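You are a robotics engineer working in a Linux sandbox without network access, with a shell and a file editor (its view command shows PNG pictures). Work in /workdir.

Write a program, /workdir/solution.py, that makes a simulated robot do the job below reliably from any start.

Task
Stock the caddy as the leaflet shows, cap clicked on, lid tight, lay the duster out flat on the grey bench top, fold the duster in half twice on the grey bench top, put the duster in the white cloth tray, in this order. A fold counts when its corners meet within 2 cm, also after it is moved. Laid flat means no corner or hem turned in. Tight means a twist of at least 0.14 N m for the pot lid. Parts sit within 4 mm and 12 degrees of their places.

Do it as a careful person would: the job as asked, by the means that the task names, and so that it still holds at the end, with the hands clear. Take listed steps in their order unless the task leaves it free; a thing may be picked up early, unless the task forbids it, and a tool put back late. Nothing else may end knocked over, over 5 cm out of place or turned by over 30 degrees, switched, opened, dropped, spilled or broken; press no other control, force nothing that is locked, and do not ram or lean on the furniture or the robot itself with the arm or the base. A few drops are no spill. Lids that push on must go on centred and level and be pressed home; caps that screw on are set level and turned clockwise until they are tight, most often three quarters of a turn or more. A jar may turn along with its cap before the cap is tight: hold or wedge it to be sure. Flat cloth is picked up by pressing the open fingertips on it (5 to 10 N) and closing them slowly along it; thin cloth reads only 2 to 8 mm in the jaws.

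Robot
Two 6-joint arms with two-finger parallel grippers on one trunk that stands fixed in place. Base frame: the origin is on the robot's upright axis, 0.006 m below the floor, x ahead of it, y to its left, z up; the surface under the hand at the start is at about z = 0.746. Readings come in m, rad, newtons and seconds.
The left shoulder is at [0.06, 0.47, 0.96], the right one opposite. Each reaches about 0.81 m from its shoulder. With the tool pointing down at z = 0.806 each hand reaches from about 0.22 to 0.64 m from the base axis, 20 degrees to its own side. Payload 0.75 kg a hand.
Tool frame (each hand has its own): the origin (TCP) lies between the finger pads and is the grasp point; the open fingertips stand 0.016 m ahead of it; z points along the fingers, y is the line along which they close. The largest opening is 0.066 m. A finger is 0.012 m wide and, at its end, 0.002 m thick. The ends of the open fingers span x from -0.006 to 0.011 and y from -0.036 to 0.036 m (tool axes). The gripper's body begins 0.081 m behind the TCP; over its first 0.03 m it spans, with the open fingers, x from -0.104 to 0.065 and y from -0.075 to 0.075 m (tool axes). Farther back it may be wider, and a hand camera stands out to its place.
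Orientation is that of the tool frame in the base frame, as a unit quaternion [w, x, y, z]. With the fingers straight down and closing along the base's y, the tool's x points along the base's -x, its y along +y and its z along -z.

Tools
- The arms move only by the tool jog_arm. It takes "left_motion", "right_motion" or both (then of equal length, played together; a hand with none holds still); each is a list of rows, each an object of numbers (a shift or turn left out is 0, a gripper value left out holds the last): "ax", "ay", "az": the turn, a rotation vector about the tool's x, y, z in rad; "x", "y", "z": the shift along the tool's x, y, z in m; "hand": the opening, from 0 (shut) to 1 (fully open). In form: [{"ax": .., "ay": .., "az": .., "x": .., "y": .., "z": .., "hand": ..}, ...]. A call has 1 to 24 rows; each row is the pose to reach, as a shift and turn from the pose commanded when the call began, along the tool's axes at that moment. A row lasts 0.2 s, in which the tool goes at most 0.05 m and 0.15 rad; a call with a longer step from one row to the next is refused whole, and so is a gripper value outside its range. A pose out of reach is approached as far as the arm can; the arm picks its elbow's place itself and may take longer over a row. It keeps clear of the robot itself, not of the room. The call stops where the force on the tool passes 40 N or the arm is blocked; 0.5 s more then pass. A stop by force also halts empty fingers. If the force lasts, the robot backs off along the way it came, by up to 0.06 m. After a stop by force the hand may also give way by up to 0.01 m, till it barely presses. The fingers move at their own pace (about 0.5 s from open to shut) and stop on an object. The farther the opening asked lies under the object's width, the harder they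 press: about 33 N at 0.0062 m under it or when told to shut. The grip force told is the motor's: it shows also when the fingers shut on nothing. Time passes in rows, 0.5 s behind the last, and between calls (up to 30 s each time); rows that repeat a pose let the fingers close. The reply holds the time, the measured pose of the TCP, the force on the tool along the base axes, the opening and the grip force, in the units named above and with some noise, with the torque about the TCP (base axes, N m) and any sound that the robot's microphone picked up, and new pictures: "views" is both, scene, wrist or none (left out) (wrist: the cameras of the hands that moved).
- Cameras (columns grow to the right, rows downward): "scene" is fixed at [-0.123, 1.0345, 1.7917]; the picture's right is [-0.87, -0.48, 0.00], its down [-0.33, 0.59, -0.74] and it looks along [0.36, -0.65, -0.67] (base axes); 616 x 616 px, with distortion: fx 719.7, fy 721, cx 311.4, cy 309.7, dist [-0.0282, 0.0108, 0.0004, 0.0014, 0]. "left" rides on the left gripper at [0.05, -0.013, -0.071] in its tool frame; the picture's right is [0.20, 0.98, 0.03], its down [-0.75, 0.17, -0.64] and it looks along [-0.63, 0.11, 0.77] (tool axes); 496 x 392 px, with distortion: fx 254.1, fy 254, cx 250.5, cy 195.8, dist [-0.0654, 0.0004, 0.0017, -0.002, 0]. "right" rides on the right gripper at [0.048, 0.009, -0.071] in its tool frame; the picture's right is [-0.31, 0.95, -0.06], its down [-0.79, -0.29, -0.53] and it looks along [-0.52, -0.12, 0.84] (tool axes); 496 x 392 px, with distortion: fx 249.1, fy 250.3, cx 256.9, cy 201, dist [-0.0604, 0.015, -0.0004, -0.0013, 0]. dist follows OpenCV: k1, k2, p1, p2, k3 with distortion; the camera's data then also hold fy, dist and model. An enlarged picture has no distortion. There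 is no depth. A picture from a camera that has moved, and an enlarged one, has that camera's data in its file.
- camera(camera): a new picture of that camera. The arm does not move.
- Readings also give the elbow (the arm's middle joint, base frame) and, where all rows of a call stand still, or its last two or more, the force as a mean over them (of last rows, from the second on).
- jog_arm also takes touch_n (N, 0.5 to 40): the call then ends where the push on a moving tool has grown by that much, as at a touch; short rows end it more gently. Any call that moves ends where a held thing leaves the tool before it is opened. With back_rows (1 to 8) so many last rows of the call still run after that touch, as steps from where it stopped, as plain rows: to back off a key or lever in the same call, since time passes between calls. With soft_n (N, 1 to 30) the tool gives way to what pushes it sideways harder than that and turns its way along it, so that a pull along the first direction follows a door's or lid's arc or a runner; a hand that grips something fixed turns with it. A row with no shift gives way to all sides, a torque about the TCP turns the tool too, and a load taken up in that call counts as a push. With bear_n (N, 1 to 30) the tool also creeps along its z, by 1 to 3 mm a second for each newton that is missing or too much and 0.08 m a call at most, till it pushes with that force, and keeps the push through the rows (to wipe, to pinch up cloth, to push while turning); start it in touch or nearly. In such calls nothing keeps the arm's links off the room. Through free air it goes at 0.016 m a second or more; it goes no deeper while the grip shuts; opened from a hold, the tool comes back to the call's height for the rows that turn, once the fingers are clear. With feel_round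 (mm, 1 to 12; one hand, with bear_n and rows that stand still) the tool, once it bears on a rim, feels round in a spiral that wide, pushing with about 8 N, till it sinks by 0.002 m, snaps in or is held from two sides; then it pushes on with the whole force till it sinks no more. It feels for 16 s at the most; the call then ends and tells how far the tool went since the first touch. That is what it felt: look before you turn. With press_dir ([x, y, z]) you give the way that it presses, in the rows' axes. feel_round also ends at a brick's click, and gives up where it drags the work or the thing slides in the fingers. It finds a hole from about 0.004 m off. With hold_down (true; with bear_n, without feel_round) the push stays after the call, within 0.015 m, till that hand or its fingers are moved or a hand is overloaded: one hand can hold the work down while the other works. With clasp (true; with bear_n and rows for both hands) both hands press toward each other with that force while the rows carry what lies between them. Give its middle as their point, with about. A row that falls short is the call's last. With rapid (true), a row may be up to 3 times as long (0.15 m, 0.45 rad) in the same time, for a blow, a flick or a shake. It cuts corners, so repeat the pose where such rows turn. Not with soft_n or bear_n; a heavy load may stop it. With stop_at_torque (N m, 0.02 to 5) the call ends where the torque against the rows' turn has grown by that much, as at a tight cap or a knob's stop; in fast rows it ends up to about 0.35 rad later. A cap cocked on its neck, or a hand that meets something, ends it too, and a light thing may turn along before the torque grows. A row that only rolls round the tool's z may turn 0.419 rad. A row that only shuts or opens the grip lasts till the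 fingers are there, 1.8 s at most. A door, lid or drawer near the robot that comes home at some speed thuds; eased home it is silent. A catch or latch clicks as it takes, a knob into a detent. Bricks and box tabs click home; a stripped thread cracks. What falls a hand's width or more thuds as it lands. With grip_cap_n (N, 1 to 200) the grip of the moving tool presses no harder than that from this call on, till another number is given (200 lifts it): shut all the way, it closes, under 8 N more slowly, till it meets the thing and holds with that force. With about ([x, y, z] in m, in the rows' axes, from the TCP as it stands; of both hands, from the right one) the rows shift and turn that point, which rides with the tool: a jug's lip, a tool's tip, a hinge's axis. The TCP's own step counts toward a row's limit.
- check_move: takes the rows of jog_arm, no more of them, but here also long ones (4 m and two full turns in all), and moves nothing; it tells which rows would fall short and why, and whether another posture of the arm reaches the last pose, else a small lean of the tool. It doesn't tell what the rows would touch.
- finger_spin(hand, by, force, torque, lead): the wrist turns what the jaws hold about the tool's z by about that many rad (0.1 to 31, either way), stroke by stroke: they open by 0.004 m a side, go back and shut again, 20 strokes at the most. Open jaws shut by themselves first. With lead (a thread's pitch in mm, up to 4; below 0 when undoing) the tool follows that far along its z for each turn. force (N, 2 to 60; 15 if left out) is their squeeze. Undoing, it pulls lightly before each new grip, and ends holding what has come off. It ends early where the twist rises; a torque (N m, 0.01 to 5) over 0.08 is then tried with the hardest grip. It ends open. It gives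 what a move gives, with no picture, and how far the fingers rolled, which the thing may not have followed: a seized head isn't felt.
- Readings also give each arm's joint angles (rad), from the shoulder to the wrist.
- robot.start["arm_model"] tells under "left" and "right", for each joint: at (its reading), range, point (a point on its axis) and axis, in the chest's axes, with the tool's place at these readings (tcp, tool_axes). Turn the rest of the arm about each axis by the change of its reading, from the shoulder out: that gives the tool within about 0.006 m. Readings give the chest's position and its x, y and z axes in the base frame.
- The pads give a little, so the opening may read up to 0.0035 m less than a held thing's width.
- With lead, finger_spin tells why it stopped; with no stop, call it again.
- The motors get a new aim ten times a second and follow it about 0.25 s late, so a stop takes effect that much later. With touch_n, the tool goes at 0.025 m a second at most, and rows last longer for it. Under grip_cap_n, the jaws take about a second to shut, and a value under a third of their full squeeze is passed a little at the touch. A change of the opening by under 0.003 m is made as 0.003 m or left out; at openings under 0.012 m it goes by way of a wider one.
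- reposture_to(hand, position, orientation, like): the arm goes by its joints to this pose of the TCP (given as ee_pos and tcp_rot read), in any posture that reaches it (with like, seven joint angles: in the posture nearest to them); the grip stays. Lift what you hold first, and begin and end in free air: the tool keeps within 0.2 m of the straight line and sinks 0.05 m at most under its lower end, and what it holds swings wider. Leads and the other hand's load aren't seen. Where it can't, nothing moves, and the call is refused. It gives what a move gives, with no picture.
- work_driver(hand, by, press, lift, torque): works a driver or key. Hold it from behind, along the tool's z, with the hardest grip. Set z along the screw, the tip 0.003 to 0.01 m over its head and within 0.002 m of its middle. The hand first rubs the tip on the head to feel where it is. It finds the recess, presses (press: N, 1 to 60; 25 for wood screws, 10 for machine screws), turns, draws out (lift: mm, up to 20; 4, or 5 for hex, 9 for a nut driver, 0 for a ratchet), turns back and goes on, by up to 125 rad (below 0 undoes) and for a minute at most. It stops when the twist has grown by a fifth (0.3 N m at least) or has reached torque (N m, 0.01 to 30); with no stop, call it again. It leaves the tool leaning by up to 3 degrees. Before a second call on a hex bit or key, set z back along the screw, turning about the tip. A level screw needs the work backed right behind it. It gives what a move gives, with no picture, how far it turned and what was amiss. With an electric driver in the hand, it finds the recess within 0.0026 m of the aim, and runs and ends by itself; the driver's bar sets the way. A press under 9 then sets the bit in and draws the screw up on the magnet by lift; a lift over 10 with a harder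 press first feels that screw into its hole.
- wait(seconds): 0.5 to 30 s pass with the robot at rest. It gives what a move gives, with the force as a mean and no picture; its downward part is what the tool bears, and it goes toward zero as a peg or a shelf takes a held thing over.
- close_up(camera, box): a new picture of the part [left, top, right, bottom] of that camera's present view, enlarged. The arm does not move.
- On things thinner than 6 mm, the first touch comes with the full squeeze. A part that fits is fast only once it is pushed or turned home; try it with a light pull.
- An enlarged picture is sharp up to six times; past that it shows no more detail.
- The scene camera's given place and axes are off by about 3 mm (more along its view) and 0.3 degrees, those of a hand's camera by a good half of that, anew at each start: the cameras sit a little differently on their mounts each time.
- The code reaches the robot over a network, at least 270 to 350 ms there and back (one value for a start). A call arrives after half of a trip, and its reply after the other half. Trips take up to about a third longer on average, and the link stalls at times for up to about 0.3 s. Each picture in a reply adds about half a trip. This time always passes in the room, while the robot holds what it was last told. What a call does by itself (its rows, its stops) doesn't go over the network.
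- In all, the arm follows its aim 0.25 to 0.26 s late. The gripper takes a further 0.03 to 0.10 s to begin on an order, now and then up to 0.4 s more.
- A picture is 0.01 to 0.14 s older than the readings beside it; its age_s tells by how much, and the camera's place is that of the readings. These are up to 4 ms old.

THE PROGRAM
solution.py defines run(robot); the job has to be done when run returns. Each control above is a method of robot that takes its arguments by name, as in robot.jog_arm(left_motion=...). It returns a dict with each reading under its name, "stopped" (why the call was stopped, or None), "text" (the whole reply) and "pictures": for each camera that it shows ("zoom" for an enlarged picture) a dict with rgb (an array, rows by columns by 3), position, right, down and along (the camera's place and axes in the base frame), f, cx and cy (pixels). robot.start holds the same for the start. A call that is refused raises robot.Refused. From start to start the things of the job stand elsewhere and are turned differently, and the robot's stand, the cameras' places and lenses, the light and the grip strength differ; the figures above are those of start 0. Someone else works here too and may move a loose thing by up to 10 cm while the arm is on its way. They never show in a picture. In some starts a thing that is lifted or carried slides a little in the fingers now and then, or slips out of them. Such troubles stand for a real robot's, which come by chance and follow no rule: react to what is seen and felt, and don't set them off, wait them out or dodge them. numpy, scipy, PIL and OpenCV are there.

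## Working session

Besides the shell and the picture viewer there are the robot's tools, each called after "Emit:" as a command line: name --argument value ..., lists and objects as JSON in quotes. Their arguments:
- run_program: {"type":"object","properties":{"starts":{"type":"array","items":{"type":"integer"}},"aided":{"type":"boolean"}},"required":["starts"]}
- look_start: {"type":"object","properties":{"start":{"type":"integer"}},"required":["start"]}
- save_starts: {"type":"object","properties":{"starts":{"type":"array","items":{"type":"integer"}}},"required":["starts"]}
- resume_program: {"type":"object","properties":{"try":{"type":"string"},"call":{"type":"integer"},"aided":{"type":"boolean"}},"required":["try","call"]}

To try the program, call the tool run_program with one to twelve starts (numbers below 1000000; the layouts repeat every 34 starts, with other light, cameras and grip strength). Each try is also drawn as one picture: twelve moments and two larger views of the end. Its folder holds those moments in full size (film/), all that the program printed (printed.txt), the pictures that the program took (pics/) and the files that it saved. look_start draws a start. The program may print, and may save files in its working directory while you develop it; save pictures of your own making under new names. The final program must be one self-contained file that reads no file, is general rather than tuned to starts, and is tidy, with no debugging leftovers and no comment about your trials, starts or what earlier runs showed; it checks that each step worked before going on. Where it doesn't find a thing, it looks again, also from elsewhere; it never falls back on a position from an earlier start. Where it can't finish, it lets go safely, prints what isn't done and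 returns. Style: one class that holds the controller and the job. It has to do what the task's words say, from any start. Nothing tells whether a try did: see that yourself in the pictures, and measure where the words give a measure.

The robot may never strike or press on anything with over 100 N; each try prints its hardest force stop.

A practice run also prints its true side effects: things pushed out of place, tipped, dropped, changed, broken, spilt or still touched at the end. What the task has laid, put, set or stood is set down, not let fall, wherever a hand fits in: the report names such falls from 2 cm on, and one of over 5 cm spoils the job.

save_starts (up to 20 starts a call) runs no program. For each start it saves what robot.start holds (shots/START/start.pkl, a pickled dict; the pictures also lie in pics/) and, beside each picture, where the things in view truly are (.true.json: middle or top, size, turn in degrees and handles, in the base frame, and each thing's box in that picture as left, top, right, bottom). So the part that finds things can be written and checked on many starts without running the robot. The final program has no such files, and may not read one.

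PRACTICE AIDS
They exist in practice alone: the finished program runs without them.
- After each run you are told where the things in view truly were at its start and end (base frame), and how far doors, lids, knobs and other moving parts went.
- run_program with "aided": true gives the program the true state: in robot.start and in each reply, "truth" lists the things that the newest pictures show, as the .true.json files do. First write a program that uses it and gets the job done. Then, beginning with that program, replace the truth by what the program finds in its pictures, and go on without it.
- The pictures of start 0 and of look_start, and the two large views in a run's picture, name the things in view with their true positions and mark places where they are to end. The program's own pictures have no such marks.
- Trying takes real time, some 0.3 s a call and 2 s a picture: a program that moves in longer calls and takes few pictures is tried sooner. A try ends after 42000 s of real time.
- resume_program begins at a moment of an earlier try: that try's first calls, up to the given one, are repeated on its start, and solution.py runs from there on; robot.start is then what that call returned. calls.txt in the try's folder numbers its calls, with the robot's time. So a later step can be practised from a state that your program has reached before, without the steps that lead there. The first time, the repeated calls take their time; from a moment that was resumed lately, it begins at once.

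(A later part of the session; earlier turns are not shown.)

Emit:
resume_program --try "042_start17" --call 462 --aided true

```text
start 17: the program ran to its end; ended at 954 s after 32 calls; force stops 0; side effects: none; picture: runs/057_start17/film.png
truly, at the start (base frame, m): care caddy middle [0.447, 0.421, 0.752], turned -176.0 degrees; spray can middle [0.344, 0.3, 0.787], turned -62.0 degrees; grease pot middle [0.417, 0.064, 0.763], turned -90.0 degrees; oil bottle middle [0.582, 0.212, 0.787], turned -16.0 degrees; wire brush middle [0.379, -0.407, 0.75], turned -100.0 degrees; brass rod middle [0.337, -0.397, 0.753], turned -137.0 degrees; polishing stone middle [0.29, -0.384, 0.749], turned -136.0 degrees; can cap middle [0.518, 0.177, 0.75], turned -3.0 degrees; pot lid middle [0.34, -0.014, 0.743], turned 128.0 degrees; duster middle [0.508, -0.099, 0.755], its own corners [[0.42, -0.053, 0.737], [0.438, -0.172, 0.737], [0.585, -0.078, 0.737], [0.544, 0.025, 0.737]], 28% lying open; grey bench top top [0.559, -0.054, 0.737], turned -87.0 degrees; white cloth tray top [0.609, -0.384, 0.741], turned -95.0 degrees; cloth tray middle [0.609, -0.384, 0.749], turned -95.0 degrees; tool rest middle [0.337, -0.456, 0.743], turned -137.0 degrees
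truly, at the end (base frame, m): care caddy middle [0.447, 0.422, 0.752], turned -177.0 degrees; spray can middle [0.511, 0.407, 0.794], turned -41.0 degrees; grease pot middle [0.389, 0.399, 0.77], turned 146.0 degrees; oil bottle middle [0.453, 0.404, 0.794], turned 2.0 degrees; wire brush middle [0.509, 0.456, 0.799], turned -177.0 degrees; brass rod middle [0.45, 0.453, 0.799], turned 21.0 degrees; polishing stone middle [0.386, 0.45, 0.794], turned 93.0 degrees; can cap middle [0.511, 0.407, 0.838], turned 19.0 degrees; pot lid middle [0.389, 0.399, 0.793], turned -70.0 degrees; duster middle [0.282, -0.028, 0.739], its own corners [[0.239, 0.149, 0.737], [0.201, -0.184, 0.703], [0.329, -0.193, 0.737], [0.279, 0.148, 0.742]], 48% lying open; grey bench top top [0.559, -0.054, 0.737], turned -87.0 degrees; white cloth tray top [0.609, -0.384, 0.741], turned -95.0 degrees; cloth tray middle [0.609, -0.384, 0.749], turned -95.0 degrees; tool rest middle [0.337, -0.456, 0.743], turned -137.0 degrees
```

```bash
cd /workdir && C=4 W=400 tmp/g.sh 057
```

```text
VARIANT inset=.016,lean=.3,open=.014,f2=10.
[465 894.0] cloth area 0.97 sides [352. 269. 351. 270.] dent 11 | (0.98, 10) [[273, 161, 4], [278, -187, 2], [549, -181, 0], [539, 171, 0]] 
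[473 911.3] pinch left 0.044 8.0 0.0023 [ 2.4 -2.4 -1.2] [-1.87 -0.26  3.5 ] [489.45 155.9 ] lean 0.25
[473 911.3] pinch right 0.044 8.0 0.0025 [-1.1 -0.1 -1.9] [1.08 2.37 5.88] [ 499.96 -165.16] lean 0.25
[474 911.3]    SNAP pinched [[273, 158, 4], [291, -191, 3], [497, -181, 1], [499, 172, 0]] [0.0023, 0.0025] [3, 5]
[476 916.2]    SNAP down [[271, 157, 4], [284, -190, 3], [330, -185, 12], [338, 165, 5]] [0.0021, 0.0025] [11, 11]
[478 925.0]    >> jog_arm None | left hand out of reach, approached as far as the arm can: row 6 (row 6: the arm would meet the robot's body; short by 0.013 m and 0.0 rad)
[479 925.0]    SNAP released [[276, 158, 4], [239, -188, 3], [276, -182, 19], [333, 157, 6]] [0.0143, 0.0134] [13, 12]
[484 934.9]    SNAP opened [[253, 151, 0], [193, -183, -27], [332, -187, 11], [281, 151, 4]] [0.0592, 0.0598] [2, 4]
[487 939.6]    SNAP shut [[281, 166, 3], [223, -184, 3], [351, -182, 8], [336, 156, 4]] [0.0023, 0.0034] [2, 4]
[493 952.7] cloth area 0.464 sides [343. 130. 360. 134.] dent 23 | (0.48, 19) [[236, 151, 0], [196, -182, -34], [324, -191, 0], [276, 150, 5]] ('GAP', [40, 132, 337, 344, 353, 343])
[494 952.7]    SNAP end [[236, 151, 0], [196, -182, -34], [324, -191, 0], [276, 150, 5]] [0.0659, 0.0655] [305, 291]
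```

View /workdir/tmp/o.png

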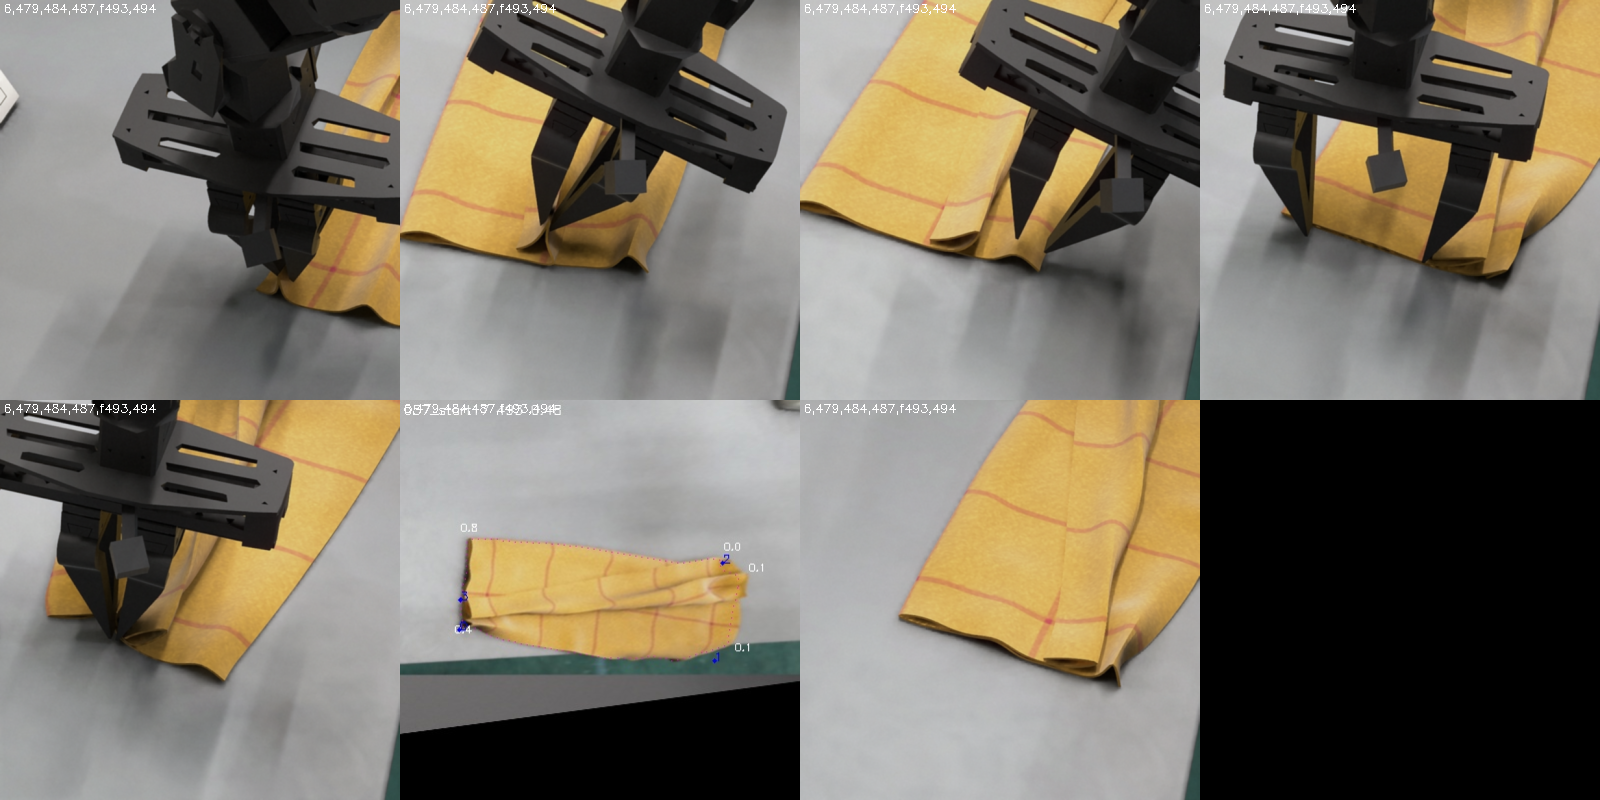

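```bash
cd /workdir && python - <<'E'
s=open('tmp/b.py').read();s=s[:s.index('for x0,y0')]
s+='''
x0,y0=.27,-.01
S=lambda x,y,z=0:np.array([x0+x,y0+y,j.level+z])
def cloud(h,T):
    t=T@pose(np.eye(3),-TIPS);q=j.posture(h,t)
    if joint_room(q)<0 or q[2]<.66 or j.clearance(h,q,0,('duster','bench'))<.015 or carry(t,hand_points(0))[-60:,2].min()<j.level: return None
    e,_=arm_frames(h,q);wr=carry(t,[0,0,-HAND_LENGTH]);p=hand_points(0);p=p[(p[:,2]<-.065)|(np.arange(len(p))%6==0)]
    return np.vstack([np.c_[carry(t,p),np.zeros(len(p))],np.c_[np.linspace(e,wr,12),np.full(12,.035)],np.c_[np.linspace(wr,carry(t,[0,0,-.12]),5),np.full(5,.033)]])
R=np.radians
As=[(k,c) for k in itertools.product((15,45,75,195,225,255),(0,.2,.4),(-90,-45,0)) for c in [cloud('left',pose(pointing_down(R(k[0]),k[1],R(k[2])),S(.038,.139,.012)))] if c is not None]
Bs=[(k,c) for k in itertools.product(range(-90,181,45),(.6,.75,.9),(60,80,100,120)) for c in [cloud('right',pose(pointing_down(R(k[0]),k[1],R(k[2])),S(.12,.16,.012)))] if c is not None]
out=[(int(1e3*(length(a[:,None,:3]-b[:,:3])-a[:,3:]-b[:,3]).min()),ka,kb) for ka,a in As for kb,b in Bs]
for ha in (15,45,75,195,225,255):
  print(ha,[max((o for o in out if o[1][0]==ha and o[2][0]==hb and o[2][1]<.8),default=None) for hb in (-45,0,45,90,135)])
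'''
open('tmp/c.py','w').write(s)
E
python tmp/c.py
```

```text
15 [(16, (15, 0.4, 0), (-45, 0.75, 80)), (15, (15, 0.4, 0), (0, 0.75, 80)), (10, (15, 0.4, 0), (45, 0.75, 80)), (12, (15, 0.4, -90), (90, 0.75, 80)), (4, (15, 0.4, -90), (135, 0.75, 80))]
45 [(10, (45, 0.4, 0), (-45, 0.75, 80)), (11, (45, 0.4, 0), (0, 0.75, 80)), (8, (45, 0.4, 0), (45, 0.75, 80)), (11, (45, 0.4, -90), (90, 0.75, 80)), (3, (45, 0.4, -90), (135, 0.75, 80))]
75 [(9, (75, 0.4, -90), (-45, 0.75, 80)), (10, (75, 0.2, -45), (0, 0.75, 80)), (9, (75, 0.2, -90), (45, 0.75, 80)), (16, (75, 0.4, -90), (90, 0.75, 80)), (5, (75, 0.4, -90), (135, 0.75, 80))]
195 [None, None, None, None, None]
225 [(9, (225, 0.2, -45), (-45, 0.75, 80)), (7, (225, 0.2, -45), (0, 0.75, 80)), (7, (225, 0.4, -90), (45, 0.75, 80)), (9, (225, 0.4, -90), (90, 0.75, 80)), (2, (225, 0.4, -90), (135, 0.75, 80))]
255 [(9, (255, 0.4, -90), (-45, 0.75, 80)), (9, (255, 0.2, -45), (0, 0.75, 80)), (6, (255, 0.2, -45), (45, 0.75, 80)), (10, (255, 0.4, -90), (90, 0.75, 80)), (1, (255, 0.4, -90), (135, 0.75, 80))]
```

```bash
cd /workdir && cat > tmp/z2.py <<'E'
STATE='/workdir/runs/042_start17/state_462_flat.pkl'
def snap(j,tag):
    j.look('right');j.note('   SNAP',tag,j.own(),[j.width(h) for h in HANDS],[((j.tips(h)[:3,3]-j.level*UP)*1e3).round().tolist() for h in HANDS])
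def experiment(j):
    rim=j.see_duster();box=rim_box(rim);c=box.mean(0)
    al=unit(box[1]-box[0]+box[2]-box[3]);al=al*np.sign(al[1]);ac=np.cross(al,UP)
    C=lambda sx,sy: box[((box-c)@(sx*ac+sy*al)).argmax()]
    w=.044;st={};outs={};j.note('box',box[:,:2]*1e3)
    for h in HANDS:
        o=unit(ac-SENSE[h]*al);st[h]=j.stance(h,C(1,-SENSE[h])-(w+.012)*o,o)[1];outs[h]=o
    st=j.take_aim(st,rim);j.sweep([j.raised(st,.02,outs,w/2)],widths=dict.fromkeys(HANDS,w),touching=False);snap(j,'over');j.touch_down(j.raised(st,0,outs,w/2),w);snap(j,'touch')
    for ws in ([44,44,44],[44,38,32],[32,26,20],[20,14,8],[8,0,0]):
        ws=np.array(ws)/1e3;aims={}
        for h,t in st.items():
            path=[j.posture(h,shifted(t@pose(np.eye(3),-TIPS),x/2*outs[h])) for x in ws];aims[h]=j.lead(h,path)+[j.strain(h,q,8.) for q in path]
        j.play(aims,dict.fromkeys(HANDS,ws));snap(j,ws[-1])
    j.sweep([j.raised(st,.02)]);snap(j,'up')
E
python build.py tmp/z2.py
```

```text
(no output)
```

Emit:
resume_program --try "042_start17" --call 462 --aided true

```text
start 17: the program ran to its end; ended at 923 s after 24 calls; force stops 0; side effects: polishing cloth is still touched; picture: runs/058_start17/film.png
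truly, at the start (base frame, m): care caddy middle [0.447, 0.421, 0.752], turned -176.0 degrees; spray can middle [0.344, 0.3, 0.787], turned -62.0 degrees; grease pot middle [0.417, 0.064, 0.763], turned -90.0 degrees; oil bottle middle [0.582, 0.212, 0.787], turned -16.0 degrees; wire brush middle [0.379, -0.407, 0.75], turned -100.0 degrees; brass rod middle [0.337, -0.397, 0.753], turned -137.0 degrees; polishing stone middle [0.29, -0.384, 0.749], turned -136.0 degrees; can cap middle [0.518, 0.177, 0.75], turned -3.0 degrees; pot lid middle [0.34, -0.014, 0.743], turned 128.0 degrees; duster middle [0.508, -0.099, 0.755], its own corners [[0.42, -0.053, 0.737], [0.438, -0.172, 0.737], [0.585, -0.078, 0.737], [0.544, 0.025, 0.737]], 28% lying open; grey bench top top [0.559, -0.054, 0.737], turned -87.0 degrees; white cloth tray top [0.609, -0.384, 0.741], turned -95.0 degrees; cloth tray middle [0.609, -0.384, 0.749], turned -95.0 degrees; tool rest middle [0.337, -0.456, 0.743], turned -137.0 degrees
truly, at the end (base frame, m): care caddy middle [0.447, 0.422, 0.752], turned -177.0 degrees; spray can middle [0.511, 0.407, 0.794], turned -41.0 degrees; grease pot middle [0.389, 0.399, 0.77], turned 146.0 degrees; oil bottle middle [0.453, 0.404, 0.794], turned 2.0 degrees; wire brush middle [0.509, 0.456, 0.799], turned -177.0 degrees; brass rod middle [0.45, 0.453, 0.799], turned 21.0 degrees; polishing stone middle [0.386, 0.45, 0.794], turned 93.0 degrees; can cap middle [0.511, 0.407, 0.838], turned 19.0 degrees; pot lid middle [0.389, 0.399, 0.793], turned -70.0 degrees; duster middle [0.416, -0.002, 0.739], its own corners [[0.282, 0.168, 0.741], [0.287, -0.179, 0.74], [0.547, -0.173, 0.741], [0.507, 0.139, 0.742]], 93% lying open; grey bench top top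 [0.559, -0.054, 0.737], turned -87.0 degrees; white cloth tray top [0.609, -0.384, 0.741], turned -95.0 degrees; cloth tray middle [0.609, -0.384, 0.749], turned -95.0 degrees; leaflet middle [0.776, 0.287, 0.869], turned -87.0 degrees; tool rest middle [0.337, -0.456, 0.743], turned -137.0 degrees
```

```bash
cd /workdir && C=4 W=450 tmp/g.sh 058
```

```text
[465 894.0] cloth area 0.97 sides [352. 269. 351. 270.] dent 11 | (0.98, 10) [[273, 161, 4], [278, -187, 2], [549, -181, 0], [539, 171, 0]] 
[465 894.0] box [[ 273.06  163.52]
 [ 283.95 -188.42]
 [ 552.67 -179.8 ]
 [ 542.86  171.28]]
[471 906.0]    SNAP over [[273, 161, 4], [278, -187, 2], [549, -181, 0], [539, 171, 0]] [0.0439, 0.0441] [[517.0, 149.0, 18.0], [528.0, -160.0, 19.0]]
[474 909.5]    SNAP touch [[273, 161, 4], [278, -187, 2], [550, -180, 0], [539, 171, 0]] [0.0439, 0.0441] [[520.0, 150.0, 2.0], [530.0, -155.0, 4.0]]
[476 911.4]    SNAP 0.044 [[273, 161, 4], [278, -187, 2], [550, -180, 0], [539, 171, 0]] [0.0439, 0.0439] [[520.0, 149.0, 1.0], [530.0, -156.0, 3.0]]
[478 913.8]    SNAP 0.032 [[274, 164, 4], [278, -183, 3], [542, -174, 0], [535, 167, 0]] [0.0313, 0.0307] [[520.0, 150.0, 1.0], [527.0, -154.0, 3.0]]
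[480 916.2]    SNAP 0.02 [[277, 167, 4], [281, -179, 3], [536, -168, 0], [529, 160, 0]] [0.0206, 0.0202] [[518.0, 147.0, 1.0], [525.0, -152.0, 3.0]]
[482 918.7]    SNAP 0.008 [[279, 170, 4], [282, -177, 3], [524, -159, 0], [516, 148, 0]] [0.0082, 0.0073] [[510.0, 139.0, 1.0], [519.0, -148.0, 3.0]]
[484 920.6]    SNAP 0.0 [[279, 170, 4], [282, -177, 3], [519, -155, 0], [514, 146, 0]] [0.0023, 0.0] [[509.0, 139.0, 1.0], [519.0, -148.0, 3.0]]
[486 922.6]    SNAP up [[279, 170, 4], [282, -177, 3], [542, -173, 4], [504, 140, 5]] [0.0023, 0.0] [[502.0, 135.0, 15.0], [511.0, -140.0, 16.0]]
```

View /workdir/tmp/o.png

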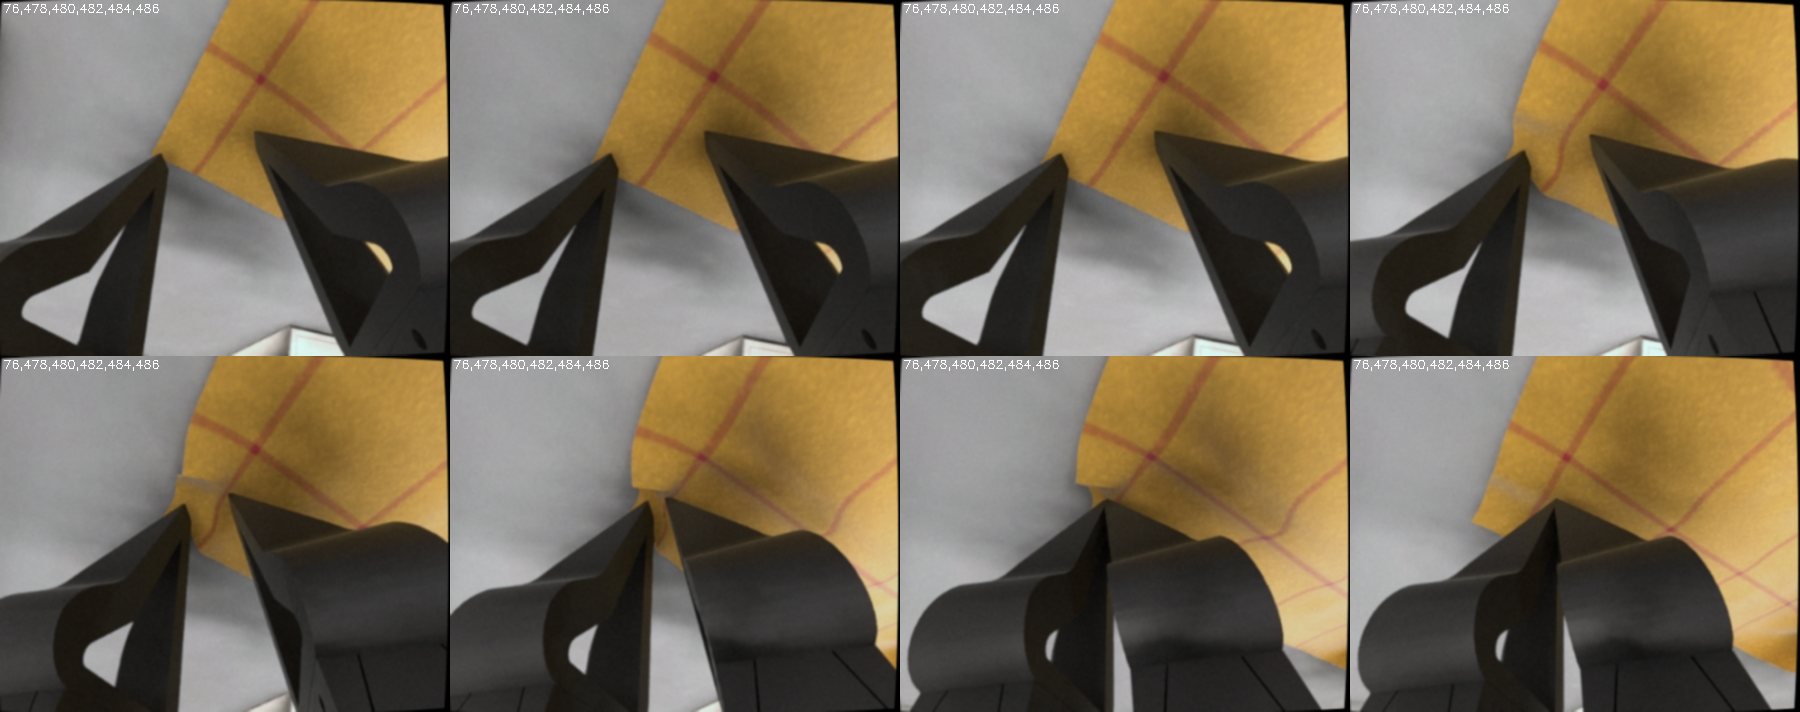

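```bash
cd /workdir && cat > tmp/z3.py <<'E'
STATE='/workdir/runs/042_start17/state_480_fold1.pkl'
def snap(j,tag,p,s=(.14,.14,.04)):
    j.look('scene',p+box_corners(s));j.note('   SNAP',tag,j.own(),[j.width(h) for h in HANDS],[((j.tips(h)[:3,3]-j.level*UP)*1e3).round().astype(int).tolist() for h in HANDS])
def experiment(j):
    at_call(j,'042_start17',482);V.update(next_variant())
    rim=j.see_duster();box=rim_box(rim);c=box.mean(0)
    al=unit(box[1]-box[0]+box[2]-box[3]);al=al*np.sign(al[1]);ac=np.cross(al,UP)
    w=V['w'];tail=V['tail'];inner=c-(.177-tail-w)*al;half=.068-V['inset'];b=bearing(ac)
    st={'left':pose(pointing_down(b-.3,.65),inner-half*ac),'right':pose(pointing_down(b,-.15),inner+half*ac)}
    j.hover_over(j.raised(st,0,{'left':.1*al,'right':-.1*al}),.1,w);out=dict.fromkeys(HANDS,-al)
    j.pinch(st,w,11.,out);snap(j,'pinched',inner,(.2,.2,.02))
    L=.354-tail-w
    j.sweep([j.raised(st,.1,out,-.03),j.raised(st,L+.025,out,-.12)]);snap(j,'hang',inner+.12*al,(.15,.15,.3))
    ang=V['ang'];rot=about_z(ang);way=rot@-al;end=np.array([.39,0,j.level])+.088*way;side=rot@ac
    R={'left':pointing_down(b+ang,.5),'right':pointing_down(b+ang,-.4)}
    P=lambda s,z,lean=0:{h:pose(turn(lean*np.cross(way,UP))@R[h],end+s*way+z*UP+SENSE[h]*half*side) for h in HANDS}
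    j.sweep([P(.03,L+.02)],.015);snap(j,'turned',end,(.15,.15,.3))
    j.sweep([P(-.03,L-.008),P(-.07,L-.04),P(-.195,L-.165)],.012);snap(j,'half',end-.08*way,(.2,.2,.1))
    own=np.array(j.own())/1000;f=(own[0]+own[3])/2;f[2]=j.level;j.note('free',(f-end)@way,(f-end)@side)
    end=f-.068*side;r=L-.177
    j.sweep([P(-.177+r*np.sin(a),.008+(r-.012)*np.cos(a)) for a in (.3,.6,.9,1.2,1.57)],.01);snap(j,'down',end-.08*way,(.2,.2,.02))
    ws=np.r_[0,np.linspace(0,w,8)];ways=dict.fromkeys(HANDS,way);j.press(P(-.177+r,.003),ws,2.,ways,ws/2);snap(j,'open',end-.08*way,(.2,.2,.02))
    j.sweep([P(-.177+r+w/2,.08)],touching=False)
    j.see_duster();snap(j,'end',end-.08*way,(.2,.2,.02));j.mark('fold2')
E
echo "w=.066,tail=.012,inset=.022,ang=-1.57" > tmp/queue.txt; python build.py tmp/z3.py
```

```text
(no output)
```

Emit:
resume_program --try "042_start17" --call 482 --aided true

```text
start 17: the program ran to its end; ended at 996 s after 26 calls; force stops 0; side effects: none; picture: runs/059_start17/film.png
truly, at the start (base frame, m): care caddy middle [0.447, 0.421, 0.752], turned -176.0 degrees; spray can middle [0.344, 0.3, 0.787], turned -62.0 degrees; grease pot middle [0.417, 0.064, 0.763], turned -90.0 degrees; oil bottle middle [0.582, 0.212, 0.787], turned -16.0 degrees; wire brush middle [0.379, -0.407, 0.75], turned -100.0 degrees; brass rod middle [0.337, -0.397, 0.753], turned -137.0 degrees; polishing stone middle [0.29, -0.384, 0.749], turned -136.0 degrees; can cap middle [0.518, 0.177, 0.75], turned -3.0 degrees; pot lid middle [0.34, -0.014, 0.743], turned 128.0 degrees; duster middle [0.508, -0.099, 0.755], its own corners [[0.42, -0.053, 0.737], [0.438, -0.172, 0.737], [0.585, -0.078, 0.737], [0.544, 0.025, 0.737]], 28% lying open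; grey bench top top [0.559, -0.054, 0.737], turned -87.0 degrees; white cloth tray top [0.609, -0.384, 0.741], turned -95.0 degrees; cloth tray middle [0.609, -0.384, 0.749], turned -95.0 degrees; tool rest middle [0.337, -0.456, 0.743], turned -137.0 degrees
truly, at the end (base frame, m): care caddy middle [0.447, 0.422, 0.752], turned -177.0 degrees; spray can middle [0.511, 0.407, 0.794], turned -41.0 degrees; grease pot middle [0.389, 0.399, 0.77], turned 146.0 degrees; oil bottle middle [0.453, 0.404, 0.794], turned 2.0 degrees; wire brush middle [0.509, 0.456, 0.799], turned -177.0 degrees; brass rod middle [0.45, 0.453, 0.799], turned 21.0 degrees; polishing stone middle [0.386, 0.45, 0.794], turned 93.0 degrees; can cap middle [0.511, 0.407, 0.838], turned 19.0 degrees; pot lid middle [0.389, 0.399, 0.793], turned -70.0 degrees; duster middle [0.383, 0.023, 0.743], its own corners [[0.288, -0.05, 0.741], [0.375, -0.022, 0.74], [0.31, -0.027, 0.743], [0.327, -0.077, 0.739]], 28% lying open; grey bench top top [0.559, -0.054, 0.737], turned -87.0 degrees; white cloth tray top [0.609, -0.384, 0.741], turned -95.0 degrees; cloth tray middle [0.609, -0.384, 0.749], turned -95.0 degrees; tool rest middle [0.337, -0.456, 0.743], turned -137.0 degrees
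```

```bash
cd /workdir && C=4 W=400 tmp/g.sh 059
```

```text
VARIANT w=.066,tail=.012,inset=.022,ang=-1.57
[484 940.6] cloth area 0.496 sides [356. 138. 359. 133.] dent 10 | (0.51, 14) [[450, 179, 2], [464, -172, 3], [450, -184, 9], [469, 168, 3]] ('GAP', [21, 19, 351, 352, 363, 340])
[490 958.6] pinch left 0.066 11.0 0.0034 [ 3.2 -5.7  0.2] [3.74 1.32 5.95] [ 354.85 -101.3 ] lean 0.65
[490 958.6] pinch right 0.066 11.0 0.0038 [-5.6 -4.8  5. ] [1.88 0.14 5.12] [ 446.85 -102.42] lean 0.15
[491 958.6]    SNAP pinched [[449, 168, 2], [473, -113, 0], [463, -116, 2], [469, 158, 3]] [0.0034, 0.0038] [[359, -100, 6], [449, -102, 5]]
[493 963.5]    SNAP hang [[438, 33, 4], [465, 22, 271], [462, 4, 297], [467, 36, 21]] [0.0034, 0.0038] [[355, 20, 299], [446, 17, 295]]
[495 968.0]    SNAP turned [[282, -24, 0], [262, -50, 259], [251, -59, 284], [294, -54, 16]] [0.0034, 0.0036] [[268, 46, 296], [269, -45, 294]]
[498 975.5]    SNAP half [[271, -24, 6], [485, -52, 74], [474, -62, 98], [304, -58, 2]] [0.0034, 0.0036] [[492, 43, 111], [493, -45, 109]]
[498 975.5] free 0.014 0.0422
[500 980.9]    SNAP down [[275, -29, 6], [362, -19, 1], [342, -29, 7], [307, -61, 2]] [0.0034, 0.0038] [[367, 71, 10], [362, -15, 13]]
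[502 984.0]    SNAP open [[284, -48, 4], [371, -22, 1], [307, -25, 5], [323, -75, 1]] [0.0659, 0.0659] [[337, 73, 6], [337, -20, 8]]
[507 993.9] cloth area 0.264 sides [178. 150. 195. 142.] dent 34 | (0.28, 35) [[284, -48, 4], [371, -21, 3], [306, -25, 6], [323, -75, 2]] ('GAP', [47, 65, 91, 52, 31, 72])
[508 993.9]    SNAP end [[284, -48, 4], [371, -21, 3], [306, -25, 6], [323, -75, 2]] [0.0659, 0.0659] [[83, 797, 310], [411, -172, 293]]
```

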